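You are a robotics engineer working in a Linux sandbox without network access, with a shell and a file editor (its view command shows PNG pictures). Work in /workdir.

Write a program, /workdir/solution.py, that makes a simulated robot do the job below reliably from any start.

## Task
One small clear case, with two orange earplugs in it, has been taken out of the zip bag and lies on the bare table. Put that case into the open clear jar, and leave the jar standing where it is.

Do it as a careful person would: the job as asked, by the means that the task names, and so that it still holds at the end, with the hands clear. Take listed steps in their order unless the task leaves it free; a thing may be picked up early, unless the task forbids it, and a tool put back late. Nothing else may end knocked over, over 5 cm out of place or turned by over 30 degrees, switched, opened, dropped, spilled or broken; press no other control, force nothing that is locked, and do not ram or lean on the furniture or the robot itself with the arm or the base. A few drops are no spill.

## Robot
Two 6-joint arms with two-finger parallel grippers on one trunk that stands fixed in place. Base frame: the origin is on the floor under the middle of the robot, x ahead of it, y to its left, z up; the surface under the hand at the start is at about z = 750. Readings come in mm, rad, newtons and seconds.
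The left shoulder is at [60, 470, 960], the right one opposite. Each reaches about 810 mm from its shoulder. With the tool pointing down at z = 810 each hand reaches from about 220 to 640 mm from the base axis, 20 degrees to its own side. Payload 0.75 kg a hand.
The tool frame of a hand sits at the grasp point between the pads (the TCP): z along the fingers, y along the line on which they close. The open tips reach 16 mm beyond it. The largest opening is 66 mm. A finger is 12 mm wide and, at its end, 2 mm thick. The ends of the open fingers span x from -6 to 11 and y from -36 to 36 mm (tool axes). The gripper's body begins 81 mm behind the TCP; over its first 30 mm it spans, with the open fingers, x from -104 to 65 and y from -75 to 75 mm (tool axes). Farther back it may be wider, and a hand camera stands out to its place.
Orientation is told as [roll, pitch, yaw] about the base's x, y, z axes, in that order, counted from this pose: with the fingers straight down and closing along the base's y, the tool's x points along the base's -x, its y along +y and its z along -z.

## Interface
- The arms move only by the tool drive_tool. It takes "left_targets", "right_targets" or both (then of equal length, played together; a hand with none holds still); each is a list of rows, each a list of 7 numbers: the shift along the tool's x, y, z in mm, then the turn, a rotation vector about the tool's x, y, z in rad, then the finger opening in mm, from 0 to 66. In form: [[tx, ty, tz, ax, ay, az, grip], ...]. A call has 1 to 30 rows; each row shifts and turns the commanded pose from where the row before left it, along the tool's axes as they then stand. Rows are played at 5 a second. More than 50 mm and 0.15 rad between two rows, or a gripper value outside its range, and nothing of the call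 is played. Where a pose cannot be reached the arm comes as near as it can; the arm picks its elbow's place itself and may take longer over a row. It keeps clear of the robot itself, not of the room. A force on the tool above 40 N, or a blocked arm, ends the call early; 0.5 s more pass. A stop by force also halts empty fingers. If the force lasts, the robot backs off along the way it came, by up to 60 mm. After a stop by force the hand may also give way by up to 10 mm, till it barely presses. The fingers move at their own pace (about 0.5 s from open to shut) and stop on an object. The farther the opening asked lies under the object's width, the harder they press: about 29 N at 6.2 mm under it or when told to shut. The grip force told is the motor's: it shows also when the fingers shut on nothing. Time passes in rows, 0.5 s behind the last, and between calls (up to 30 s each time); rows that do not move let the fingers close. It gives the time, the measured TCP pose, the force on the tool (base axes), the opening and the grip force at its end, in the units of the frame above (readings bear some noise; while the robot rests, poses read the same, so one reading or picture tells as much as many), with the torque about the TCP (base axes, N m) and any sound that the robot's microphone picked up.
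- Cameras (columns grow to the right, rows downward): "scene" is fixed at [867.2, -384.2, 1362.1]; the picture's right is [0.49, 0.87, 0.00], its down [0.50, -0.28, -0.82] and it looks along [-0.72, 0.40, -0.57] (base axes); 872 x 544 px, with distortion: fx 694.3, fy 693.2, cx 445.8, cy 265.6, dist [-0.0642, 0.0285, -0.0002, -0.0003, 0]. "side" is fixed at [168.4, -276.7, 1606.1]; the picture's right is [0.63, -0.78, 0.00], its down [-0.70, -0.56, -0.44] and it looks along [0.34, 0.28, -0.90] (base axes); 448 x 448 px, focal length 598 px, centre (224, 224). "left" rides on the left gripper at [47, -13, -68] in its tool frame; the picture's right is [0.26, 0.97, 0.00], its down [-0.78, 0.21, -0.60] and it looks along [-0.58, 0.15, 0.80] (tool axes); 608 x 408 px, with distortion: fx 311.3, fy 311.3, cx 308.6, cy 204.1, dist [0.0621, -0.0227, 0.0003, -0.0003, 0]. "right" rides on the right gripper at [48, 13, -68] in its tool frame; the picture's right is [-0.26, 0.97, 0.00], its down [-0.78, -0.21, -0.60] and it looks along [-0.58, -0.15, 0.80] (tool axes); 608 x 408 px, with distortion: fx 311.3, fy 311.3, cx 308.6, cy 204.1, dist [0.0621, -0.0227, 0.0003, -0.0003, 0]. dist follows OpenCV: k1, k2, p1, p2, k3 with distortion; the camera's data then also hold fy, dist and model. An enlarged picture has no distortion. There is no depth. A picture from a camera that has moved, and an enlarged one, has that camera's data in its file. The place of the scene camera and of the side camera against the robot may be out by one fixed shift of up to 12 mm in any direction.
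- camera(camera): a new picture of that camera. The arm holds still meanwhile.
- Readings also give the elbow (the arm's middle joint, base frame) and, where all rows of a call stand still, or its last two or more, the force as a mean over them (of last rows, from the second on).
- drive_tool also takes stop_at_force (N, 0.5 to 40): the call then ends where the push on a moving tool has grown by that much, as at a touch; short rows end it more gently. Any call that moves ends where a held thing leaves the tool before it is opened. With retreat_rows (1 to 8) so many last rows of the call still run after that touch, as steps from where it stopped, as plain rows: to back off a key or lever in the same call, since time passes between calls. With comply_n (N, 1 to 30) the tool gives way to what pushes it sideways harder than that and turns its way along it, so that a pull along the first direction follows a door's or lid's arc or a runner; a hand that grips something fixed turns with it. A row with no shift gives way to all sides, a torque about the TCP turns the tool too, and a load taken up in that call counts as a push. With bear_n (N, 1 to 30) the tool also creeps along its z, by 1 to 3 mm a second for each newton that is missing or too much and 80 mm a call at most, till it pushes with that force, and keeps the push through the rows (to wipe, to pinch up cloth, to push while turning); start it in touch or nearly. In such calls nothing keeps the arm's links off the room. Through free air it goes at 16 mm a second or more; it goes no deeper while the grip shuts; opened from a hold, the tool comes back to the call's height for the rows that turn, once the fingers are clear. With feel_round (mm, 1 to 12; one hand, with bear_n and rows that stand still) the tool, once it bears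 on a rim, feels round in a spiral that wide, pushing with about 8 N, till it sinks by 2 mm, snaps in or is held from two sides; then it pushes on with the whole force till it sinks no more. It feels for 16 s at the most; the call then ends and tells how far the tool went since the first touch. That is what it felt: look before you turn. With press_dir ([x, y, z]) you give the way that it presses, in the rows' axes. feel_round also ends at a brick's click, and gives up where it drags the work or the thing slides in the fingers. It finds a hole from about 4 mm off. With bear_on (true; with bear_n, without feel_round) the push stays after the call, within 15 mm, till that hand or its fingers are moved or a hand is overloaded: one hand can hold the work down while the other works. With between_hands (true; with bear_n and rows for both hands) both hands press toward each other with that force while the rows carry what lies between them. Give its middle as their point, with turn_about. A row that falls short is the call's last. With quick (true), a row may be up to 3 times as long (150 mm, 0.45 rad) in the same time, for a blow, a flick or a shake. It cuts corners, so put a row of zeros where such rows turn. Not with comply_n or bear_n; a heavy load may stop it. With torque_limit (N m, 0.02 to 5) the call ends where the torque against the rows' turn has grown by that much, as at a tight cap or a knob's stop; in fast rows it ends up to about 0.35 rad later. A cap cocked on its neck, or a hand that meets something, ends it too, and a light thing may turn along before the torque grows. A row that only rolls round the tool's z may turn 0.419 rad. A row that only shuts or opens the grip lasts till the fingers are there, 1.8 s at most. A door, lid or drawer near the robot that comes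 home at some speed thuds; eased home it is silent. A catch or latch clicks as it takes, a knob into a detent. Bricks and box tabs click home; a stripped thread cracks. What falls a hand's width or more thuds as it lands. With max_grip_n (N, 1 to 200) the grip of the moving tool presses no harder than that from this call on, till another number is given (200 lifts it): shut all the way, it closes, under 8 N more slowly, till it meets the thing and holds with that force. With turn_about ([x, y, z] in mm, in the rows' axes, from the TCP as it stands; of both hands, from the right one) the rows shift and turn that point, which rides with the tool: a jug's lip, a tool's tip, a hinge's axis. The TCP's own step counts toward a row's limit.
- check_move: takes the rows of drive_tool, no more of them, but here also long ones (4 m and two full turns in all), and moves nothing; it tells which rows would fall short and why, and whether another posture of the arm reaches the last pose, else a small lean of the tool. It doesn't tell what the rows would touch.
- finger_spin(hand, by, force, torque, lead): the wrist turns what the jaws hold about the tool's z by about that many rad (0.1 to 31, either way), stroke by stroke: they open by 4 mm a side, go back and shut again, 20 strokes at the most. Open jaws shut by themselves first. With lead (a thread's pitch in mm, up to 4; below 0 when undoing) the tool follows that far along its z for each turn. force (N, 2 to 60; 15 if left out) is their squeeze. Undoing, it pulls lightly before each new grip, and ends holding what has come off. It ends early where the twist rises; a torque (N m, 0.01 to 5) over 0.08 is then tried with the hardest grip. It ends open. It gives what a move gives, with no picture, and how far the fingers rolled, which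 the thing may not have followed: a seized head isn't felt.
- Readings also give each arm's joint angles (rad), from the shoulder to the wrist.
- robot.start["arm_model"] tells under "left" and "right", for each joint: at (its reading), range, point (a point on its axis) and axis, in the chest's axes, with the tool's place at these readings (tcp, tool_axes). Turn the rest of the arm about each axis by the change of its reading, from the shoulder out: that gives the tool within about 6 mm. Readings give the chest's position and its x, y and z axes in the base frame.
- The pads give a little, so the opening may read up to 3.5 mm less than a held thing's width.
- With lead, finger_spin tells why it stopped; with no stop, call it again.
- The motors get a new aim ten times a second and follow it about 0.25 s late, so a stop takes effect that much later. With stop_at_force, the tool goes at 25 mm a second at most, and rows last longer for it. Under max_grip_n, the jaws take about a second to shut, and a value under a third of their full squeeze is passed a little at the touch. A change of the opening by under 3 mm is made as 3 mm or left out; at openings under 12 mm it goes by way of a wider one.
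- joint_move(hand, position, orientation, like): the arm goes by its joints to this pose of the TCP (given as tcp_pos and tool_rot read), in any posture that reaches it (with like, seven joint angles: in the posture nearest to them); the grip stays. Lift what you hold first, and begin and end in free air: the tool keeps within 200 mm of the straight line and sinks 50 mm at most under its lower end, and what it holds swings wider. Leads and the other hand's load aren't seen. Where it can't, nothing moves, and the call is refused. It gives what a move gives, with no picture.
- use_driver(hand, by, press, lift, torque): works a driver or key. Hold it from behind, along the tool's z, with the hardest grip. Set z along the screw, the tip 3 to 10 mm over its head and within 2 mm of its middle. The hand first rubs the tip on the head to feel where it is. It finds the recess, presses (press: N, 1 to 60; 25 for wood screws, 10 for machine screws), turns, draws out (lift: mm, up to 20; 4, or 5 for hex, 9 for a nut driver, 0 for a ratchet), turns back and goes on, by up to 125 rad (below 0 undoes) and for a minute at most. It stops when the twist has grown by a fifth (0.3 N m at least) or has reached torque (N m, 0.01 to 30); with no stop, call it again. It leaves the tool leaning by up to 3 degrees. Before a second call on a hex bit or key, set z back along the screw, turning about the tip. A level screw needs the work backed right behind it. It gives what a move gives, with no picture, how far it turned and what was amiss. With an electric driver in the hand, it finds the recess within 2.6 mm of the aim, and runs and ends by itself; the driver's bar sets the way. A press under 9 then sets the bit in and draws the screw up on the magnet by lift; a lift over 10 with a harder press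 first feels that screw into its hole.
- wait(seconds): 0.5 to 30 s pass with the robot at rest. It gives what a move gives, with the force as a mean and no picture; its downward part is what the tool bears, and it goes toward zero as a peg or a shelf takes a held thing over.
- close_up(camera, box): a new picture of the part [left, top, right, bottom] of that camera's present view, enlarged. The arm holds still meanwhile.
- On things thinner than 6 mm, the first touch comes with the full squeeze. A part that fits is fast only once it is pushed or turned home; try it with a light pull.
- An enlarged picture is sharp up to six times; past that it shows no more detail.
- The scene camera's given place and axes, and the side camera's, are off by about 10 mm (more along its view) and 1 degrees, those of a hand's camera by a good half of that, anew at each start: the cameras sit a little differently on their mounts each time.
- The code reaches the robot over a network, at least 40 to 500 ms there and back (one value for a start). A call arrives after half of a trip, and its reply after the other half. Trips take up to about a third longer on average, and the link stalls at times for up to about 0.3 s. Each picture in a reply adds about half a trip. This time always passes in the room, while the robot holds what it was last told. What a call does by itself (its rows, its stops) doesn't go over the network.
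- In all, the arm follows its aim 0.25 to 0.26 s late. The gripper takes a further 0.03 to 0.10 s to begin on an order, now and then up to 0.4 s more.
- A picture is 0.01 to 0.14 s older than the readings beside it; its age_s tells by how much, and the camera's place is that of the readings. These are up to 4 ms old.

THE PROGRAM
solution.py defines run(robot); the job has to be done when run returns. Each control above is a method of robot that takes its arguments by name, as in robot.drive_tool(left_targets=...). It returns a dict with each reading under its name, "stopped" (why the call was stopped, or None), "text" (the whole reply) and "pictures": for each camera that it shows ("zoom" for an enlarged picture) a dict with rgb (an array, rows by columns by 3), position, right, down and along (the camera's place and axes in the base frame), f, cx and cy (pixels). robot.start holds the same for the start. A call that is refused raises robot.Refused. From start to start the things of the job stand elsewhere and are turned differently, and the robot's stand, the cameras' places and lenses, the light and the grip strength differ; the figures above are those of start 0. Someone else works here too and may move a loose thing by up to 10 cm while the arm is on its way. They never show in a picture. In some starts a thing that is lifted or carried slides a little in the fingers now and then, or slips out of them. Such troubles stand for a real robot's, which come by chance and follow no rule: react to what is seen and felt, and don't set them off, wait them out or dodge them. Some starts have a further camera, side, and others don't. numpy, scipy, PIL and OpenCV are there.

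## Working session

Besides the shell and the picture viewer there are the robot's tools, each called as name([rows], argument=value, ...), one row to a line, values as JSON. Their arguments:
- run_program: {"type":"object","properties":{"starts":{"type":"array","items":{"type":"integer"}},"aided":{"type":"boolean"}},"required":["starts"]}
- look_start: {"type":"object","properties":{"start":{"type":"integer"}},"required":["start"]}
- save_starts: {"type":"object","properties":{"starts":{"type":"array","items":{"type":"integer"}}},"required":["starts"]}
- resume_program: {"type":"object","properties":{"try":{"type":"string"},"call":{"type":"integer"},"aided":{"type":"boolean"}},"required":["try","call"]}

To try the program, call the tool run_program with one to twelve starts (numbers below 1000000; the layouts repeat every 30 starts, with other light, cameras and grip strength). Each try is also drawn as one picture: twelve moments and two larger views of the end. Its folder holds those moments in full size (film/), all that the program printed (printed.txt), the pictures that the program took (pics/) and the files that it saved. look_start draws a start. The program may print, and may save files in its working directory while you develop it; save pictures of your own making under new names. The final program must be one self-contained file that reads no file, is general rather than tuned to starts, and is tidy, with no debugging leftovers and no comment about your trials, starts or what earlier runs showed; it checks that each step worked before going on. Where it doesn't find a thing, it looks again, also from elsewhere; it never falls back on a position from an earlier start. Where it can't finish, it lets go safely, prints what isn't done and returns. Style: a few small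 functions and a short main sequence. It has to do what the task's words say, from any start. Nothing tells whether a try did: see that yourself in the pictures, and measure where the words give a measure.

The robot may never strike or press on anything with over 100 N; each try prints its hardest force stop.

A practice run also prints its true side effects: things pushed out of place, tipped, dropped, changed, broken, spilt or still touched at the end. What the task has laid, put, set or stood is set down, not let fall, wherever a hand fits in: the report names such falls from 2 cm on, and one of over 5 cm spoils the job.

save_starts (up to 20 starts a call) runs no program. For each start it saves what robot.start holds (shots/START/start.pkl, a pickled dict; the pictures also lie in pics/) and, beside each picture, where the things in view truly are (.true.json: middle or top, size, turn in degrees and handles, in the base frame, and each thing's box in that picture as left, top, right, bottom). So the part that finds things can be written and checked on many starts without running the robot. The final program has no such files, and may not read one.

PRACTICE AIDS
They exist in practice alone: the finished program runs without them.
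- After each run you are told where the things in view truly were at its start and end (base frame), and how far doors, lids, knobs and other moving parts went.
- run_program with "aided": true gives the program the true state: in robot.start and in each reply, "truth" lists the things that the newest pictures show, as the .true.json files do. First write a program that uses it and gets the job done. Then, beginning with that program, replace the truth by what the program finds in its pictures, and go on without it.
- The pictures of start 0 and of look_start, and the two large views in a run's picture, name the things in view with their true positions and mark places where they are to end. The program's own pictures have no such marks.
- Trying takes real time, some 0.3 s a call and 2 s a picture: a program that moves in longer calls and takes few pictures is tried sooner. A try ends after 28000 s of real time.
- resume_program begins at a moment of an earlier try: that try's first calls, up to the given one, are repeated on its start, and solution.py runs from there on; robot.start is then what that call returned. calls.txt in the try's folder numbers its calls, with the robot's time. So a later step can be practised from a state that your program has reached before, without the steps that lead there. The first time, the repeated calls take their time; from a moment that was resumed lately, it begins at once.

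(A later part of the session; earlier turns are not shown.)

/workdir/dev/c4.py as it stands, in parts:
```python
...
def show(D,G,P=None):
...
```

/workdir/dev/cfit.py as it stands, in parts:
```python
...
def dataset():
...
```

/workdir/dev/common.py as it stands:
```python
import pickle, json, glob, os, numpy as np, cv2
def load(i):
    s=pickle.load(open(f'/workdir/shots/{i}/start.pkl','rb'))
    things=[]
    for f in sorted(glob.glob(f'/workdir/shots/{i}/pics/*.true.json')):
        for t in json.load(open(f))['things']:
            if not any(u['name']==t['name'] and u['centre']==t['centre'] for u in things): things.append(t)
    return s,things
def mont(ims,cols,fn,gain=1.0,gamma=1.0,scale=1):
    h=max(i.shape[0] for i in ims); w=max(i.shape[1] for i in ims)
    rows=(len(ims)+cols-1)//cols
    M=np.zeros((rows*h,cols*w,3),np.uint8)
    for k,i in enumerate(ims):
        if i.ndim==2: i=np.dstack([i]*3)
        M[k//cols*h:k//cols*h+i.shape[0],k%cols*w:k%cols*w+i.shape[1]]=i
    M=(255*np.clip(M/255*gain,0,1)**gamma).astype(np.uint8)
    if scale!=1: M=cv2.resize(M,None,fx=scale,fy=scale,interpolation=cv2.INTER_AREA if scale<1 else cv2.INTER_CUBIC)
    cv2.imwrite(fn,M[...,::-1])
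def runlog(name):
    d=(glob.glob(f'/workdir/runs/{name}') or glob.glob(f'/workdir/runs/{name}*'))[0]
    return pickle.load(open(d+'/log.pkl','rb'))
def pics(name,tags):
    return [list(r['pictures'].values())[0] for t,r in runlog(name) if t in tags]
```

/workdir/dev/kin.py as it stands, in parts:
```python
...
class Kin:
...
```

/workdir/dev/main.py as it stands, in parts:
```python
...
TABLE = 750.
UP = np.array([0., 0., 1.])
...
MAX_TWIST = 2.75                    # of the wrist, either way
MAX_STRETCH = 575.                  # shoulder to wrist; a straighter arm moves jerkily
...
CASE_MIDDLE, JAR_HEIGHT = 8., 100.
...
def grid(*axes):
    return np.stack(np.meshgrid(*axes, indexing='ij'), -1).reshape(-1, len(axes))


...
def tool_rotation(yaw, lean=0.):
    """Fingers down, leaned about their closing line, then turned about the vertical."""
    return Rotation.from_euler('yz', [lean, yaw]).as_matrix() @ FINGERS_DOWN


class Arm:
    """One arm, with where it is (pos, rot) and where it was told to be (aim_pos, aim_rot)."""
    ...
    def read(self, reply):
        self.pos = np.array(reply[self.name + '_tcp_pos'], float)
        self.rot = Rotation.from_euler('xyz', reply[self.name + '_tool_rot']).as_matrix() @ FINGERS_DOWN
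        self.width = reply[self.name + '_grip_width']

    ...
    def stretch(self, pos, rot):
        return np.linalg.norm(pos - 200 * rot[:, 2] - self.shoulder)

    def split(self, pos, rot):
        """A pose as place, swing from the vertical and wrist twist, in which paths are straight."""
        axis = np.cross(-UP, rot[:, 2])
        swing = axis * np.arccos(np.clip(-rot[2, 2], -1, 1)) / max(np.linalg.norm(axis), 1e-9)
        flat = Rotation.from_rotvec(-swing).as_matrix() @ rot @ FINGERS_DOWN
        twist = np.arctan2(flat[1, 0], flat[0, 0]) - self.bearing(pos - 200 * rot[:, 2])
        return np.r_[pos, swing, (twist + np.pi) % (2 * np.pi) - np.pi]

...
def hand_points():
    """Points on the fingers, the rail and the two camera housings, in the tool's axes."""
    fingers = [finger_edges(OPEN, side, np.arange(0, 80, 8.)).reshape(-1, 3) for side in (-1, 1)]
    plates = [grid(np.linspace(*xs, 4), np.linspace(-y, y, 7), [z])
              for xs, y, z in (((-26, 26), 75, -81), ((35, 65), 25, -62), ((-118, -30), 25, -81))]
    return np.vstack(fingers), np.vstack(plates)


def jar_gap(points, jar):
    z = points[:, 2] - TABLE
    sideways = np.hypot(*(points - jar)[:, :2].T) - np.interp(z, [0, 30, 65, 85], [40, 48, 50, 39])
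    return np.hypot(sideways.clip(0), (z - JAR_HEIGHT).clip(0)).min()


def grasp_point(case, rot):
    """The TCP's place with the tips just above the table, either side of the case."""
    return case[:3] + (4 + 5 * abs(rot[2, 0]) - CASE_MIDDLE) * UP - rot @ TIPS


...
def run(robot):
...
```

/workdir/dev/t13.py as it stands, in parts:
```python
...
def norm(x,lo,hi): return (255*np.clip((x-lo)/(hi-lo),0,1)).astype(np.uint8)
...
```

View /workdir/dev/m.png

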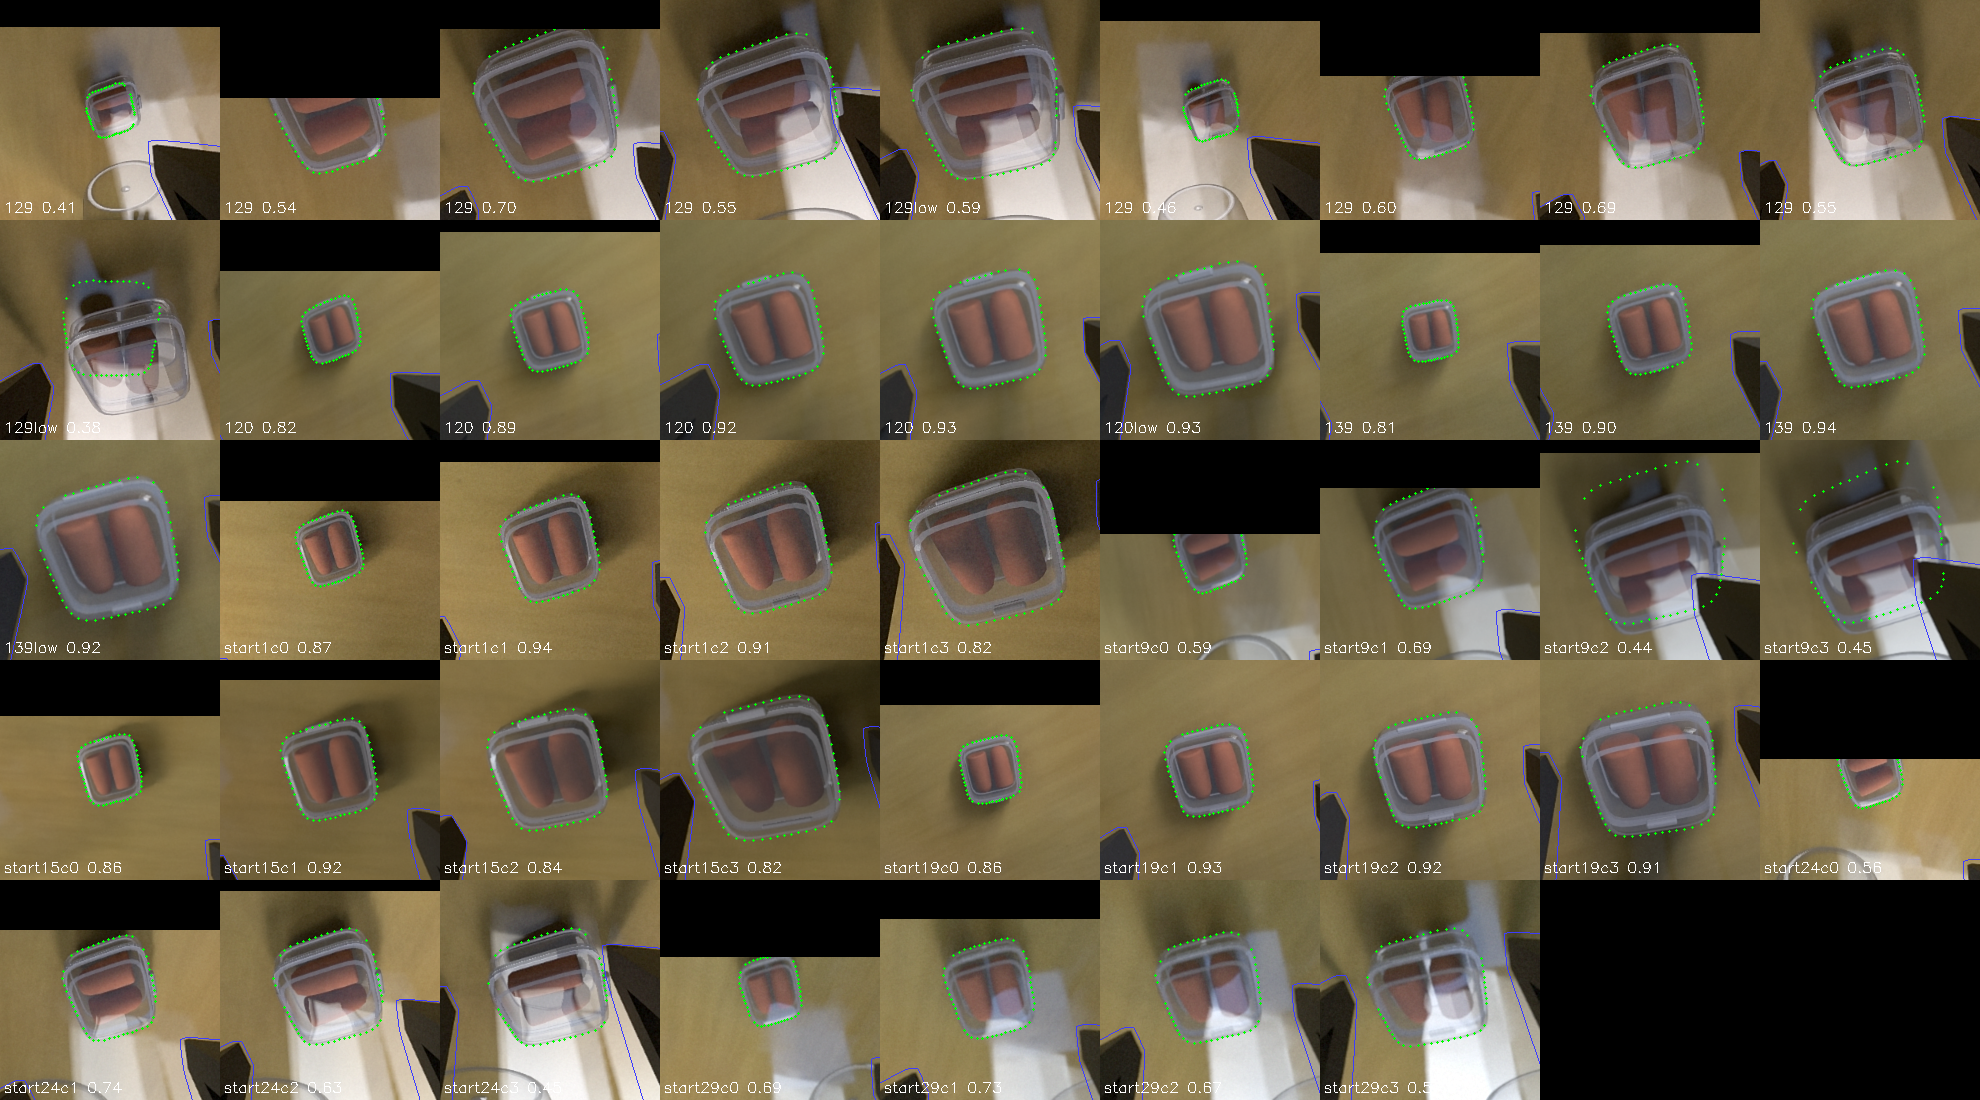

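```bash
cd /workdir/dev && cat > p1.py <<'EOF'
from common import *
import main as M
from kin import Kin
np.set_printoptions(suppress=True,linewidth=200)
M.note=lambda *a:None
class R: pass
s,t=load(9);r=R();r.start=s;a=M.Arm(r,'right');K=Kin(s,'right');print(K.range.round(2).tolist())
for run in('008_start129','008_start139','008_start120'):
    for n,(tag,x) in enumerate([e for e in runlog(run) if e[0]=='move']):
        if n%4!=3: continue
        a.read(x[2]);sp=a.split(a.pos,a.rot);print(run[-3:],a.pos.round(),np.degrees(sp[3:5]).round(),'twist',sp[6].round(2),np.round(x[2]['right_joint angles'],2),round(a.stretch(a.pos,a.rot)))
EOF
python3 p1.py
```

```text
[[-3.05, 3.05], [-1.82, 1.22], [0.0, 0.0], [0.03, 3.11], [-3.05, 3.05], [-1.83, 2.2], [-3.05, 3.05]]
129 [423. -40. 832.] [  7. -19.] twist -0.61 [ 0.94  0.69  0.    1.35 -0.27  0.82  0.76] 507
129 [414. -54. 774.] [ 11. -18.] twist -0.42 [ 0.92  0.72  0.    1.52 -0.25  0.57  0.6 ] 478
129 [415. -64. 901.] [ 10. -18.] twist -0.42 [ 0.91  0.5   0.    1.44 -0.18  0.88  0.51] 492
129 [385. -83. 798.] [ 13. -16.] twist -0.16 [ 0.9   0.56  0.    1.72 -0.14  0.51  0.27] 438
129 [374. -86. 804.] [ 13. -14.] twist -0.12 [ 0.91  0.54  0.    1.74 -0.11  0.55  0.2 ] 434
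129 [503. -41. 881.] [16. -7.] twist -2.71 [0.73 0.86 0.   0.84 0.14 1.18 2.68] 575
129 [509. -36. 861.] [17. -8.] twist -2.71 [0.73 0.88 0.   0.88 0.14 1.08 2.66] 571
139 [ 526. -186.  848.] [0. 0.] twist -2.4 [0.55 0.8  0.   1.04 0.01 1.3  2.4 ] 553
139 [ 522. -198.  794.] [-1.  2.] twist -2.39 [0.53 0.87 0.   1.09 0.01 1.22 2.39] 546
139 [ 635. -146.  909.] [ 36. -20.] twist -2.48 [0.38 0.82 0.   0.96 0.59 0.86 2.19] 562
139 [603. -49. 890.] [ 37. -20.] twist -2.65 [0.56 0.91 0.   0.86 0.48 0.77 2.4 ] 573
139 [607. -50. 865.] [ 37. -20.] twist -2.64 [0.56 0.95 0.   0.86 0.51 0.74 2.36] 573
120 [ 428. -202.  848.] [ 1. -0.] twist -2.23 [0.63 0.48 0.   1.61 0.01 1.03 2.23] 461
120 [ 412. -202.  772.] [0. 0.] twist -2.23 [0.65 0.6  0.   1.7  0.01 0.83 2.22] 442
120 [ 566. -123.  916.] [11. -5.] twist -2.56 [0.56 0.96 0.   0.52 0.13 1.48 2.56] 598
120 [509. -52. 852.] [12. -6.] twist -2.72 [0.72 0.92 0.   0.82 0.1  1.19 2.69] 577
120 [504. -59. 899.] [10. -4.] twist -2.72 [0.72 0.9  0.   0.7  0.1  1.38 2.71] 587
```

```bash
cd /workdir/dev && cat > p2.py <<'EOF'
from common import *
import main as M
from main import *
np.set_printoptions(suppress=True,linewidth=200)
M.note=lambda *a:None
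class R: pass
s,t=load(9);r=R();r.start=s;arm=M.Arm(r,'right')
def plan(case,jar,ws,skews=(0,)):
    fingers, body = hand_points();info={}
    def cost(quarter, lean, skew):
        rot = tool_rotation(case[3] + quarter * np.pi / 2+skew, lean)
        pos = grasp_point(np.r_[case[:2], TABLE + CASE_MIDDLE], rot)
        twist, stretch = abs(arm.split(pos, rot)[6]), arm.stretch(pos + 50 * UP, rot)
        hand, bulk = np.vstack([fingers, body]) @ rot.T + pos, body @ rot.T + pos
        gap = min(jar_gap(hand + height * UP, jar) for height in (0, 25, 50))
        headroom = (bulk[:, 2] - np.where(bulk[:, 0] < 220, TABLE + 70, TABLE)).min()
        limits = 1000 * (twist > MAX_TWIST) + 200 * (gap < 12) + 200 * (headroom < 25) + 100 * (stretch > MAX_STRETCH + 20)
        margins = 2 * max(0, 40 - gap) + max(0, 55 - headroom) + max(0, stretch - MAX_STRETCH + 15)
        look=rot@[-.58,-.15,.8]
        info[quarter,lean,skew]=f'q{quarter:.0f} lean{np.degrees(lean):4.0f} sk{np.degrees(skew):3.0f} tw{twist:4.1f} gap{gap:4.0f} hr{headroom:3.0f} st{stretch:4.0f} lookx{look[0]:5.2f}'
        return limits + margins + 20 * abs(lean) + 15 * (quarter % 2) - 2 * twist+ws*max(0,look[0]-.3)+60*abs(skew)
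    c = min(grid(range(4), np.radians(np.arange(-40, 41, 5)),skews), key=lambda choice: cost(*choice))
    return info[tuple(c)]
for i in range(30):
    s,t=load(i)
    J=np.array([x for x in t if x['name']=='knobbed jar'][0]['centre'])
    C=min([x for x in t if x['name']=='earplug case'],key=lambda x:x['centre'][0]+1000*(x['centre'][1]>200))
    case=np.r_[C['centre'][:2],758,np.radians(C['yaw']+90)]
    a,b=plan(case,J,0),plan(case,J,100,(-.15,0,.15))
    print(i,case[:2].round(),round(np.hypot(*(case[:2]-J[:2]))),a,'|',b if a!=b else '')
EOF
python3 p2.py
```

```text
0 [ 414. -200.] 177 q0 lean   0 sk  0 tw 2.4 gap  67 hr 82 st 449 lookx-0.26 | 
1 [ 421. -247.] 216 q0 lean   0 sk  0 tw 1.7 gap 108 hr 82 st 429 lookx 0.10 | 
2 [ 402. -210.] 192 q2 lean   0 sk  0 tw 1.7 gap  75 hr 82 st 434 lookx-0.32 | 
3 [ 459. -280.] 188 q2 lean   0 sk  0 tw 2.3 gap  82 hr 82 st 446 lookx-0.32 | 
4 [ 450. -207.] 191 q0 lean   0 sk  0 tw 2.7 gap  85 hr 82 st 474 lookx-0.44 | 
5 [ 461. -208.] 118 q0 lean -25 sk  0 tw 0.3 gap  37 hr 49 st 393 lookx 0.86 | q1 lean -20 sk  0 tw 1.5 gap  38 hr 57 st 470 lookx-0.14
6 [ 385. -249.] 234 q2 lean   0 sk  0 tw 1.6 gap 116 hr 82 st 398 lookx 0.20 | 
7 [ 426. -251.] 218 q0 lean   0 sk  0 tw 2.2 gap 104 hr 82 st 431 lookx-0.48 | 
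8 [ 456. -276.] 185 q0 lean   0 sk  0 tw 2.3 gap  79 hr 82 st 445 lookx-0.28 | 
9 [405. -71.] 103 q1 lean -25 sk  0 tw 0.7 gap  40 hr 49 st 456 lookx 0.87 | q3 lean  25 sk  0 tw 2.5 gap  38 hr 44 st 456 lookx-0.22
10 [ 483. -236.] 140 q2 lean  20 sk  0 tw 2.7 gap  39 hr 57 st 418 lookx-0.29 | 
11 [374. -79.] 135 q0 lean  10 sk  0 tw 2.5 gap  45 hr 80 st 474 lookx-0.46 | 
12 [392. -74.] 116 q2 lean  20 sk  0 tw 1.4 gap  31 hr 57 st 528 lookx-0.10 | q2 lean  20 sk  9 tw 1.5 gap  36 hr 57 st 517 lookx-0.14
13 [ 389. -194.] 151 q2 lean  10 sk  0 tw 1.9 gap  41 hr 80 st 422 lookx-0.00 | 
14 [ 379. -105.] 138 q2 lean  10 sk  0 tw 2.6 gap  43 hr 80 st 456 lookx-0.24 | 
15 [ 428. -104.] 139 q1 lean   5 sk  0 tw 2.6 gap  41 hr 85 st 506 lookx-0.53 | 
16 [ 393. -125.] 114 q3 lean -25 sk  0 tw 1.7 gap  43 hr 49 st 481 lookx 0.59 | q1 lean  20 sk  0 tw 1.5 gap  34 hr 57 st 480 lookx-0.12
17 [ 404. -195.] 140 q0 lean  20 sk  0 tw 1.8 gap  38 hr 57 st 422 lookx-0.16 | 
18 [ 458. -232.] 190 q2 lean   0 sk  0 tw 2.0 gap  72 hr 82 st 468 lookx-0.39 | 
19 [ 530. -188.] 159 q2 lean   0 sk  0 tw 2.4 gap  49 hr 82 st 552 lookx-0.29 | 
20 [ 383. -188.] 186 q0 lean   0 sk  0 tw 1.9 gap  68 hr 82 st 433 lookx-0.43 | 
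21 [ 434. -174.] 145 q2 lean   5 sk  0 tw 2.7 gap  48 hr 85 st 464 lookx-0.36 | 
22 [ 437. -252.] 168 q2 lean   0 sk  0 tw 2.1 gap  54 hr 82 st 440 lookx-0.43 | 
23 [ 416. -200.] 176 q0 lean   0 sk  0 tw 2.4 gap  58 hr 82 st 451 lookx-0.56 | 
24 [402. -36.] 104 q1 lean -25 sk  0 tw 0.4 gap  33 hr 49 st 470 lookx 0.82 | q3 lean  25 sk  0 tw 2.7 gap  29 hr 44 st 470 lookx-0.24
25 [ 429. -233.] 155 q0 lean  -5 sk  0 tw 1.7 gap  41 hr 76 st 445 lookx-0.29 | 
26 [ 493. -158.] 111 q0 lean -25 sk  0 tw 0.7 gap  43 hr 49 st 463 lookx 0.44 | q2 lean  20 sk  0 tw 2.5 gap  34 hr 57 st 477 lookx-0.23
27 [ 373. -314.] 212 q2 lean   0 sk  0 tw 1.8 gap  99 hr 82 st 355 lookx 0.02 | 
28 [ 426. -232.] 186 q2 lean   0 sk  0 tw 2.4 gap  72 hr 82 st 441 lookx-0.55 | 
29 [ 537. -151.] 123 q2 lean -20 sk  0 tw 0.0 gap  37 hr 57 st 503 lookx 0.76 | q1 lean  20 sk -9 tw 1.6 gap  35 hr 57 st 570 lookx-0.02
```

```bash
cd /workdir/dev && cp main.py main_v1.py && cat > main.py <<'EOF'
"""Put the loose earplug case into the open jar.

The fixed cameras give rough places. The hand camera, set against the fingers that it sees,
guides the last of each approach. Lengths are in mm, angles in rad.
"""
import cv2
import numpy as np
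from scipy.ndimage import map_coordinates, maximum_filter
from scipy.spatial.transform import Rotation

TABLE = 750.
CASE_Z, RIM_Z = TABLE + 8, TABLE + 100      # heights of the case's middle and of the jar's rim
UP = np.array([0., 0., 1.])
FINGERS_DOWN = np.diag([-1., 1., -1.])
TIPS = np.array([0., 0., 16.])              # middle of the fingertips in the tool's axes
MAX_TWIST = 2.75                            # of the wrist, either way
MAX_STRETCH = 575.                          # shoulder to wrist; a straighter arm moves jerkily
MAX_LAG = 10.                               # the arm stays farther above its aim only when it bears
OPEN, GRIP_N = 58., 20.

# Shapes as rings of (half width, height): the case's about its middle, the jar's from its rim.
CASE_WALL, CASE_SEAMS = ((16, -8), (17.8, 2), (15.8, 10)), ((17, 3), (15.2, 9.2))
JAR_WALL = ((40, -98), (44, -87), (48, -70), (49.8, -50), (49.5, -37), (45, -24), (36, 0))
JAR_MOUTH, JAR_NECK, JAR_FOOT = ((34.7, -6), (34.7, -15)), (36.8, -14.5), (36.5, -99)
CIRCLE = np.exp(2j * np.pi * np.arange(48) / 48)
SQUARE = CIRCLE / (abs(CIRCLE.real) ** 5 + abs(CIRCLE.imag) ** 5) ** .2

# Weights on log(R, G, B): clear plastic is greyer than the wood, the plugs are redder.
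GREY, RED, NOT_FINGER = (-.5, -.5, 1), (1, -1, 0), (1, 0, -.6)


# ---------------------------------------------------------------- pictures

def grid(*axes):
    return np.stack(np.meshgrid(*axes, indexing='ij'), -1).reshape(-1, len(axes))


def project(view, points):
    d = points - view['position']
    depth = np.maximum(d @ view['along'], 1.)
    x, y = d @ view['right'] / depth, d @ view['down'] / depth
    k1, k2 = view.get('dist', (0, 0))[:2]
    r2 = np.minimum(x * x + y * y, 2.)
    k = 1 + k1 * r2 + k2 * r2 * r2
    return np.stack([view['cx'] + view['f'] * x * k, view['cy'] + view.get('fy', view['f']) * y * k], -1)


def pixels_per_mm(view, point):
    return view['f'] / max((point - view['position']) @ view['along'], 50.)


def sight_line(view, point):
    """The step along the line of sight that goes 1 mm down."""
    ray = point - view['position']
    return ray / -ray[2]


def tint(view, weights, blur):
    """One colour feature of the picture; NaN where the hand or its load is in the way."""
    image = np.log(view['rgb'].astype(np.float32) + 12) @ np.float32(weights)
    return np.where(view.get('hidden', False), np.nan, cv2.GaussianBlur(image, (0, 0), max(blur, .7)))


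def sample(image, uv):
    return map_coordinates(image, [uv[..., 1], uv[..., 0]], order=1, cval=np.nan)


def seen_mean(values):
    return np.nansum(values, -1, keepdims=True) / np.isfinite(values).sum(-1, keepdims=True).clip(1)


def vote(contrast, full):
    """Mean evidence along a contour, from -1 to 1; unseen points abstain."""
    return np.nan_to_num(np.tanh(contrast / full)).mean(-1)


def normals(uv):
    along = np.gradient(uv, axis=-2)
    return along[..., ::-1] * [-1, 1] / (np.linalg.norm(along, axis=-1, keepdims=True) + 1e-9)


def outline(rings, side=1):
    """The outer (side 1) or inner (side -1) outline of a stack of projected rings, and its normals."""
    rings = np.stack(rings)
    out = side * normals(rings[len(rings) // 2])
    return np.take_along_axis(rings, (rings * out).sum(-1).argmax(0)[None, ..., None], 0)[0], out


def drop(image, uv, out, gap):
    """How far the image falls across a contour, along its normals."""
    return sample(image, uv - gap * out) - sample(image, uv + gap * out)


def ridge(image, uv, gap):
    """How far the image stands higher on a contour than on both sides of it."""
    out = gap * normals(uv)
    outer, inner = sample(image, uv + out), sample(image, uv - out)
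    return sample(image, uv) - (outer + inner) / 2 - .15 * abs(outer - inner)


def climb(score, best, spans):
    """Raise the score by drawing ever closer about the best poses so far."""
    random, spread = np.random.default_rng(0), spans.T @ spans
    for _ in range(12):
        tries = random.multivariate_normal(best, spread, 200)
        top = tries[np.argsort(-score(tries))[:20]]
        best, spread = top.mean(0), .8 * (top - best).T @ (top - best) / len(top) + .2 * spread
    return score(best[None])[0], best


def best_fit(rough, fine, tries, spans, count):
    """Rank the tries by the rough score, refine a few unlike ones, and give (score, pose) of the best."""
    scores = np.concatenate([rough(part) for part in np.array_split(tries, len(tries) // 2000 + 1)])
    fits = []
    for _ in range(count):
        pose = tries[scores.argmax()]
        scores[np.linalg.norm((tries - pose) @ np.linalg.inv(spans), axis=1) < 3.5] = -np.inf
        fits.append(climb(fine, pose, spans))
    return max(fits, key=lambda fit: fit[0])


# ---------------------------------------------------------------- the hand in its own camera

def finger_edges(width, side, back):
    """A finger's four long edges in the tool's axes, at these distances back from its tip."""
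    near, far = 4.9 + .2 * back, -4.9 - .356 * back
    inner, outer = width / 2 + .094 * back, width / 2 + 2 + np.minimum(.445 * back, 23)
    return np.array([np.c_[x, side * y, TIPS[2] - back]
                     for x, y in ((near, outer), (near, inner), (far, inner), (far, outer))])


def fit_mount(view, pos, rot, width):
    """(Score, how far the hand camera sits from its given place in the tool's axes), from the fingers."""
    lines = []
    for side in (-1, 1):
        edges = finger_edges(width, side, np.linspace(0, 30, 8))
        end = np.linspace(edges[1, 0], edges[2, 0], 10)[1:-1]
        lines += [line[::side] for line in (edges[0, ::-1], end, edges[2])]

    def scorer(blur):
        image = tint(view, NOT_FINGER, blur)

        def score(shifts):
            uv = project(view, (np.array(lines) - shifts[:, None, None]) @ rot.T + pos)
            return vote(-drop(image, uv, normals(uv), 1.5 * blur), .3).mean(-1)
        return score

    axes = np.array([view['right'], view['down'], 2 * view['along']]) @ rot
    return best_fit(scorer(4), scorer(1.5), grid(*[np.linspace(-15, 15, 21)] * 3) @ axes, axes, 1)


def shadow_of(view, solids):
    """The pixels that these convex solids cover."""
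    mask = np.zeros(view['rgb'].shape[:2], np.uint8)
    for corners in solids:
        uv = project(view, np.linspace(corners[None], corners[:, None], 6).reshape(-1, 3))
        cv2.fillConvexPoly(mask, cv2.convexHull(np.clip(uv, -3000, 3000).astype(np.int32)), 1)
    return cv2.dilate(mask, np.ones((7, 7))) > 0


# ---------------------------------------------------------------- finding the case and the jar

def case_points(poses, flat, height):
    """Points of the case (complex x + iy, height) for poses of x, y, z, yaw."""
    xy = poses[:, :1] + 1j * poses[:, 1:2] + np.exp(1j * poses[:, 3:4]) * flat
    return np.stack(np.broadcast_arrays(xy.real, xy.imag, poses[:, 2:3] + height), -1)


def case_scorer(view, scale):
    """Scores how much it looks like a clear square on the table with two orange plugs along its x."""
    grey, red = tint(view, GREY, .3 * scale), tint(view, RED, .7 * scale)
    length, gap = np.linspace(-7, 7, 5), max(1.2, .7 * scale)

    def score(poses):
        def pixels(flat, height):
            return project(view, case_points(poses, flat, height))

        uv, out = outline([pixels(half * SQUARE, z) for half, z in CASE_WALL])
        edge = drop(grey, uv, out, gap)
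        seams = sum(vote(ridge(grey, pixels(half * SQUARE, z), 2 * gap), .15) for half, z in CASE_SEAMS)
        shape = .3 * vote(edge, .08) + .3 * vote(edge, .4) + .2 * seams
        plugs, between = pixels(np.r_[length + 5.6j, length - 5.6j], 0), pixels(np.r_[length, length], 0)
        redder = sample(red, plugs) - seen_mean(sample(red, uv + 4 * gap * out))
        less_grey = seen_mean(sample(grey, uv - gap * out)) - sample(grey, plugs)
        orange = vote(np.minimum(redder, less_grey), .2)
        pair = vote(sample(red, plugs) - sample(red, between), .2)
        return shape.clip(0) ** .75 * orange.clip(0) ** .25 + .1 * pair - ((poses[:, 2] - CASE_Z - 3) / 50) ** 2
    return score


def red_spots(view, near, radius):
    """The few reddest case-sized spots on the table within radius of near."""
    steps = np.arange(-radius, radius + 1, 4.)
    spots = near + grid(steps, steps, [0])
    red = tint(view, RED, 2 * pixels_per_mm(view, near))
    top = np.nan_to_num(sample(red, project(view, spots)), nan=np.nanmedian(red)).reshape(len(steps), -1)
    blob = cv2.GaussianBlur(top, (0, 0), 2) - cv2.GaussianBlur(top, (0, 0), 6)
    peaks = np.flatnonzero((blob == maximum_filter(blob, 7)) & (blob > .02))
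    return spots[peaks[np.argsort(-blob.flat[peaks])][:6]]


def find_case(view, near, radius):
    """The case's x, y, z and yaw within radius of near, or None."""
    fits, shifts = [], np.arange(-8, 9, 2.)
    for spot in [near[:3], *red_spots(view, near[:3], radius)]:
        scale, axes = pixels_per_mm(view, spot), np.eye(4)
        axes[2, :3] = sight_line(view, spot)
        tries = np.r_[spot, 0] + grid(shifts, shifts, [-8, 0, 8], np.arange(18) * np.pi / 18) @ axes
        fits.append(best_fit(case_scorer(view, 1.8 * scale), case_scorer(view, scale),
                             tries, axes * np.c_[[1.5, 1.5, 4, .12]], 3))
    quality, pose = max(fits, key=lambda fit: fit[0])
    note('case', pose, quality, view)  # DBG
    return pose if quality > .4 else None


def jar_ring(view, poses, radius, height):
    """Pixels of a ring of the jar for poses of its rim's x, y, z and its axis's two slopes."""
    flat, slope = radius * CIRCLE, poses[:, 3:4] + 1j * poses[:, 4:5]
    xy = poses[:, :1] + 1j * poses[:, 1:2] + flat + slope * height
    return project(view, np.stack([xy.real, xy.imag, poses[:, 2:3] + height - (flat * slope.conj()).real], -1))


def jar_scorer(view, scale):
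    """Scores how much the jar's mouth, wall, neck and foot show."""
    grey, gap = tint(view, GREY, .55 * scale), max(1.2, 1.2 * scale)
    weights = np.array([.35, .25, .15, .25])

    def score(poses):
        contrasts = np.array([
            drop(grey, *outline([jar_ring(view, poses, *ring) for ring in JAR_MOUTH], -1), gap) / .3,
            drop(grey, *outline([jar_ring(view, poses, *ring) for ring in JAR_WALL]), gap) / .1,
            ridge(grey, jar_ring(view, poses, *JAR_NECK), 2.5 * gap) / .25,
            ridge(grey, jar_ring(view, poses, *JAR_FOOT), 1.7 * gap) / .12])
        seen = weights @ np.isfinite(contrasts).mean(-1)
        return weights @ vote(contrasts, 1) / (.6 * seen + .4) - 2 * (poses[:, 3:] ** 2).sum(1)
    return score


def find_jar(view, near, radius):
    """The middle of the jar's rim within radius of near, or None."""
    scale, axes = pixels_per_mm(view, near), np.eye(5)
    axes[2, :3] = sight_line(view, near)
    steps = np.arange(-radius, radius + 1, 3. if scale > 1 else 4.)
    tries = np.r_[near, 0, 0] + grid(steps, steps, np.arange(-14, 15, 7.) if scale > 1 else [0]) @ axes[:3]
    size = np.array(view['rgb'].shape[1::-1])
    tries = tries[(abs(project(view, tries[:, :3]) - size / 2) < size / 2).all(1)]
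    if not len(tries):
        return None
    quality, pose = best_fit(jar_scorer(view, 2.2 * scale), jar_scorer(view, scale),
                             tries, axes * np.c_[[2, 2, 5, .05, .05]], 5)
    note('jar', pose, quality, view)  # DBG
    return pose[:3] if quality > .3 else None


EOF
sed -n '/^# -* the arm/,$p' main_v1.py >> main.py
cat > t14.py <<'EOF'
from common import *
import main as M, time, sys
last=[None]
def note(tag,*a): last[0]=a
M.note=note
for i in range(int(sys.argv[1]),int(sys.argv[2])):
    s,t=load(i)
    J=np.array([x for x in t if x['name']=='knobbed jar'][0]['centre'])
    C=min([x for x in t if x['name']=='earplug case'],key=lambda x:x['centre'][0]+1000*(x['centre'][1]>200))
    line=f'{i:2d}';t0=time.time()
    for cam in('scene','side'):
        v=dict(s['pictures'][cam])
        def hide(P,r):
            m=np.zeros(v['rgb'].shape[:2],np.uint8);u=M.project(v,np.array(P));cv2.circle(m,tuple(u.astype(int)),int(r*M.pixels_per_mm(v,np.array(P))),1,-1);return {**v,'hidden':m>0}
        M.find_case(v,np.array([500,0,758.]),400);p,q=last[0][:2];e=(p[:3]+(p[2]-758)*M.sight_line(v,p[:3]))[:2]-C['centre'][:2]
        M.find_case(hide(np.r_[C['centre'][:2],758],45),np.array([500,0,758.]),400)
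        line+=f' | C{np.hypot(*e):4.0f} y{(np.degrees(p[3])-C["yaw"])%180-90:3.0f} {q:.2f}/{last[0][1]:.2f}'
        M.find_jar(v,np.array([500,0,850.]),400);p,q=last[0][:2];e=(p[:3]+(p[2]-850)*M.sight_line(v,p[:3]))[:2]-J[:2]
        M.find_jar(hide(np.r_[J[:2],810],80),np.array([500,0,850.]),400)
        line+=f' J{np.hypot(*e):4.0f} {q:.2f}/{last[0][1]:.2f}'
    print(line,f'{time.time()-t0:.0f}s',flush=True)
EOF
export OMP_NUM_THREADS=1; (python3 t14.py 0 20 > o1.txt 2>&1 &  python3 t14.py 20 40 > o2.txt 2>&1; wait); cat o1.txt o2.txt
```

```text
 0 | C   8 y -1 0.70/0.08 J   8 0.61/0.37 | C  13 y  0 0.77/0.21 J  14 0.31/0.23 16s
 1 | C  24 y 89 0.62/0.25 J 397 0.19/0.19 | C  12 y  0 0.87/0.15 J  14 0.62/0.36 17s
 2 | C  22 y  4 0.52/0.08 J  21 0.53/0.24 | C  11 y  1 0.82/0.10 J   8 0.61/0.19 17s
 3 | C  25 y  0 0.79/0.13 J  26 0.59/0.25 | C  10 y -1 0.80/0.12 J  10 0.56/0.19 17s
 4 | C  17 y -0 0.76/0.09 J  13 0.59/0.32 | C   5 y  1 0.80/0.12 J   3 0.58/0.23 17s
 5 | C  17 y  1 0.81/0.06 J  16 0.61/0.37 | C  11 y  0 0.87/0.14 J  10 0.61/0.35 35s
 6 | C  17 y 89 0.68/0.11 J  15 0.57/0.23 | C  15 y -1 0.79/0.17 J  12 0.41/0.19 36s
 7 | C   5 y -1 0.75/0.10 J   8 0.57/0.20 | C  13 y  2 0.81/0.17 J  12 0.49/0.22 17s
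 8 | C  14 y -1 0.74/0.10 J  10 0.56/0.23 | C   7 y -0 0.85/0.07 J   7 0.59/0.30 32s
 9 | C  31 y  0 0.73/0.09 J  28 0.57/0.35 | C   3 y  3 0.72/0.11 J   2 0.19/0.18 18s
10 | C   1 y  1 0.74/0.10 J   2 0.63/0.33 | C  11 y  1 0.87/0.18 J  10 0.65/0.23 18s
11 | C  13 y  1 0.72/0.08 J  14 0.55/0.31 | C  15 y  1 0.86/0.14 J  13 0.59/0.19 18s
12 | C  17 y  2 0.76/0.12 J  18 0.57/0.34 | C   7 y  0 0.84/0.17 J   8 0.60/0.19 36s
13 | C   8 y -0 0.75/0.09 J   8 0.56/0.35 | C   8 y  1 0.80/0.16 J   9 0.60/0.24 17s
14 | C  13 y  1 0.77/0.10 J  13 0.56/0.34 | C   7 y  1 0.81/0.23 J  10 0.51/0.27 19s
15 | C  13 y -1 0.80/0.12 J  14 0.53/0.22 | C   8 y  1 0.84/0.15 J   7 0.58/0.18 16s
16 | C   5 y  2 0.68/0.14 J   2 0.56/0.27 | C  11 y  0 0.84/0.09 J  10 0.55/0.21 31s
17 | C  27 y -1 0.85/0.12 J  24 0.59/0.33 | C  18 y  1 0.82/0.18 J  18 0.49/0.26 14s
18 | C  24 y-88 0.70/0.10 J  21 0.57/0.31 | C   8 y -0 0.84/0.17 J   4 0.63/0.36 13s
19 | C  14 y -0 0.78/0.14 J  13 0.64/0.24 | C   9 y  1 0.86/0.10 J   9 0.64/0.23 13s
20 | C  23 y 89 0.71/0.09 J  22 0.57/0.23 | C  14 y -0 0.80/0.14 J   9 0.62/0.36 16s
21 | C  10 y  0 0.81/0.13 J  12 0.58/0.34 | C  16 y  1 0.81/0.09 J  14 0.50/0.15 15s
22 | C  10 y  3 0.37/0.16 J 348 0.20/0.20 | C   7 y -1 0.83/0.25 J   8 0.60/0.19 16s
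23 | C  28 y -4 0.60/0.03 J  27 0.51/0.33 | C   7 y  1 0.85/0.13 J   7 0.64/0.37 17s
24 | C  45 y  1 0.57/0.07 J  38 0.51/0.35 | C  11 y  1 0.84/0.21 J  11 0.60/0.19 34s
25 | C  22 y  1 0.83/0.13 J  27 0.63/0.22 | C   7 y  0 0.83/0.21 J   7 0.63/0.17 17s
26 | C   8 y -0 0.79/0.15 J   5 0.63/0.33 | C   5 y -1 0.81/0.09 J   4 0.56/0.26 17s
27 | C  31 y -0 0.70/0.07 J  24 0.61/0.25 | C  11 y  1 0.84/0.17 J  12 0.68/0.38 32s
28 | C  13 y -1 0.81/0.12 J  13 0.53/0.30 | C  20 y  0 0.81/0.09 J  21 0.53/0.23 17s
29 | C   4 y  1 0.77/0.10 J   6 0.55/0.23 | C   9 y  1 0.85/0.08 J   7 0.58/0.22 16s
30 | C  10 y-89 0.62/0.07 J  11 0.55/0.30 | C  17 y  0 0.77/0.12 J  15 0.54/0.18 35s
31 | C   7 y -1 0.79/0.09 J  11 0.57/0.34 | C   4 y  1 0.80/0.21 J   3 0.49/0.22 19s
32 | C  23 y  1 0.74/0.10 J  17 0.60/0.35 | C  19 y  1 0.78/0.17 J  21 0.40/0.26 18s
33 | C   8 y -0 0.79/0.09 J   8 0.58/0.24 | C  14 y  1 0.83/0.11 J  14 0.58/0.21 17s
34 | C  17 y -1 0.72/0.11 J  13 0.59/0.33 | C   7 y  1 0.88/0.09 J   7 0.62/0.20 17s
35 | C  16 y -1 0.79/0.12 J  19 0.59/0.29 | C  10 y -1 0.83/0.11 J   9 0.55/0.18 16s
36 | C  10 y-89 0.70/0.11 J   9 0.57/0.25 | C   5 y  0 0.85/0.19 J   6 0.63/0.18 33s
37 | C  15 y  2 0.65/0.07 J  13 0.56/0.35 | C  22 y  2 0.80/0.20 J  23 0.29/0.19 31s
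38 | C  20 y -2 0.80/0.11 J  18 0.61/0.23 | C  22 y  1 0.80/0.12 J  22 0.45/0.20 14s
39 | C  19 y  0 0.62/0.06 J  19 0.52/0.26 | C   8 y  0 0.83/0.21 J   6 0.61/0.19 13s
```

```bash
cd /workdir/dev && cat > t15.py <<'EOF'
from common import *
import main as M, time, sys, jfit, hv
from main import *
np.set_printoptions(suppress=True,linewidth=200,precision=2)
last=[None]
def note(tag,*a): last[0]=a
M.note=note
def terms(view,p):
    scale=pixels_per_mm(view,p[:3]);poses=p[None]
    grey, gap = tint(view, GREY, .55 * scale), max(1.2, 1.2 * scale)
    contrasts = np.array([
            drop(grey, *outline([jar_ring(view, poses, *ring) for ring in JAR_MOUTH], -1), gap) / .3,
            drop(grey, *outline([jar_ring(view, poses, *ring) for ring in JAR_WALL]), gap) / .1,
            ridge(grey, jar_ring(view, poses, *JAR_NECK), 2.5 * gap) / .25,
            ridge(grey, jar_ring(view, poses, *JAR_FOOT), 1.7 * gap) / .12])
    return vote(contrasts,1).ravel()
if sys.argv[1]=='f':
  for i,cam in((0,'scene'),(1,'side'),(5,'scene'),(23,'side'),(27,'side'),(24,'scene'),(37,'side'),(0,'side')):
    s,t=load(i);J=np.array([x for x in t if x['name']=='knobbed jar'][0]['centre']);v=dict(s['pictures'][cam])
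    def hide(P,r):
            m=np.zeros(v['rgb'].shape[:2],np.uint8);u=M.project(v,np.array(P));cv2.circle(m,tuple(u.astype(int)),int(r*M.pixels_per_mm(v,np.array(P))),1,-1);return {**v,'hidden':m>0}
    M.find_jar(v,np.array([500,0,850.]),400);p,q=last[0][:2];a=(round(q,2),terms(v,p))
    M.find_jar(hide(np.r_[J[:2],810],80),np.array([500,0,850.]),400);p,q=last[0][:2];print(i,cam,*a,'false',(p[:3]-J).round(),round(q,2),terms(v,p))
else:
  for name,v,J in jfit.dataset():
    M.find_jar(v,J,20);p,q=last[0][:2];line=f'{name} {(p[:3]-J).round()} {q:.2f} {terms(v,p)}'
    best=(0,)
    for d in((50,0,0),(-50,0,0),(0,50,0),(0,-50,0)):
        last[0]=None;M.find_jar(v,J+d,20)
        if last[0] and np.hypot(*(last[0][0]-p)[:2])>8: best=max(best,(round(last[0][1],2),(last[0][0][:3]-J).round().tolist()))
    print(line,'false',*best)
EOF
export OMP_NUM_THREADS=1; (python3 t15.py f > o1.txt 2>&1 &  python3 t15.py h > o2.txt 2>&1; wait); cat o1.txt o2.txt
```

```text
0 scene 0.61 [0.64 0.89 0.48 0.37] false [-145.  149.  -12.] 0.37 [ 0.32  0.43  0.48 -0.04]
1 side 0.62 [0.67 0.78 0.7  0.36] false [-157.  165.  -13.] 0.36 [ 0.5   0.38  0.64 -0.02]
5 scene 0.61 [0.69 0.85 0.5  0.27] false [-158.  172.  -15.] 0.37 [ 0.58  0.33  0.59 -0.02]
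23 side 0.64 [0.72 0.81 0.71 0.32] false [-158.  148.   -5.] 0.37 [ 0.54  0.35  0.67 -0.02]
27 side 0.68 [0.67 0.93 0.72 0.42] false [-170.  160.  -42.] 0.38 [ 0.53  0.4   0.72 -0.04]
24 scene 0.51 [0.38 0.87 0.52 0.36] false [-153.  156.   10.] 0.35 [ 0.36  0.4   0.44 -0.03]
37 side 0.29 [0.23 0.39 0.18 0.31] false [251. 431.  35.] 0.19 [ 0.24  0.28 -0.02  0.2 ]
0 side 0.31 [0.3  0.35 0.21 0.35] false [-159.  149.   94.] 0.23 [ 0.01  0.3  -0.05  0.63]
120jar [ -2. -12. -18.] 0.60 [0.68 0.53 0.44 0.3 ] false 0.1 [-7.0, 44.0, 15.0]
120jar [ -7. -12. -21.] 0.63 [0.76 0.53 0.62 0.32] false 0.13 [-27.0, -3.0, 6.0]
120jar [ -8.  -5. -15.] 0.54 [0.49 0.35 0.32 0.36] false 0.14 [-72.0, -0.0, -9.0]
120jar [-1.  0. -5.] 0.53 [0.37 0.31 0.29 0.43] false 0.13 [17.0, -24.0, 0.0]
120release [-2. -0. -6.] 0.55 [0.6  0.54 0.47 0.06] false 0.1 [36.0, -15.0, -6.0]
120injar [ 3. -4. -6.] 0.71 [0.78 0.65 0.69 0.57] false 0.12 [53.0, -15.0, -1.0]
129jar [  5.   5. -12.] 0.63 [0.78 0.54 0.52 0.3 ] false 0.2 [40.0, -20.0, -21.0]
129jar [-2.  8. -9.] 0.58 [0.54 0.46 0.41 0.34] false 0.17 [30.0, -10.0, -32.0]
129jar [-3.  9. -1.] 0.54 [0.36 0.67 0.36 0.17] false 0.11 [69.0, 13.0, 4.0]
129release [-3. 10. -1.] 0.61 [0.51 0.63 0.45 0.12] false 0.13 [71.0, 1.0, -34.0]
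129injar [ 1.  8. -1.] 0.72 [0.71 0.87 0.7  0.57] false 0.11 [55.0, -4.0, 25.0]
139jar [ 1. -1. -1.] 0.55 [0.59 0.39 0.47 0.09] false 0.1 [2.0, 76.0, -12.0]
139jar [ 2.  3. -8.] 0.42 [0.29 0.45 0.26 0.  ] false 0.1 [0.0, 52.0, 20.0]
139jar [ 1. -0. -1.] 0.58 [0.69 0.37 0.51 0.08] false 0.11 [-67.0, -14.0, 7.0]
139jar [ 1. -1. -3.] 0.41 [0.29 0.39 0.26 0.  ] false 0.09 [50.0, 1.0, -34.0]
139jar [ 1. -0. -1.] 0.56 [0.6  0.39 0.47 0.09] false 0.1 [3.0, 75.0, -10.0]
139jar [ 1.  4. -8.] 0.42 [0.3  0.43 0.27 0.  ] false 0.09 [0.0, 52.0, 20.0]
139jar [-1. -5. -6.] 0.48 [0.26 0.32 0.26 0.33] false 0.14 [70.0, -10.0, -28.0]
139release [ -2.  -6. -10.] 0.46 [0.23 0.26 0.22 0.38] false 0.12 [66.0, -10.0, -27.0]
139injar [-1. -4. -4.] 0.68 [0.77 0.75 0.67 0.42] false 0.14 [72.0, -12.0, -25.0]
```

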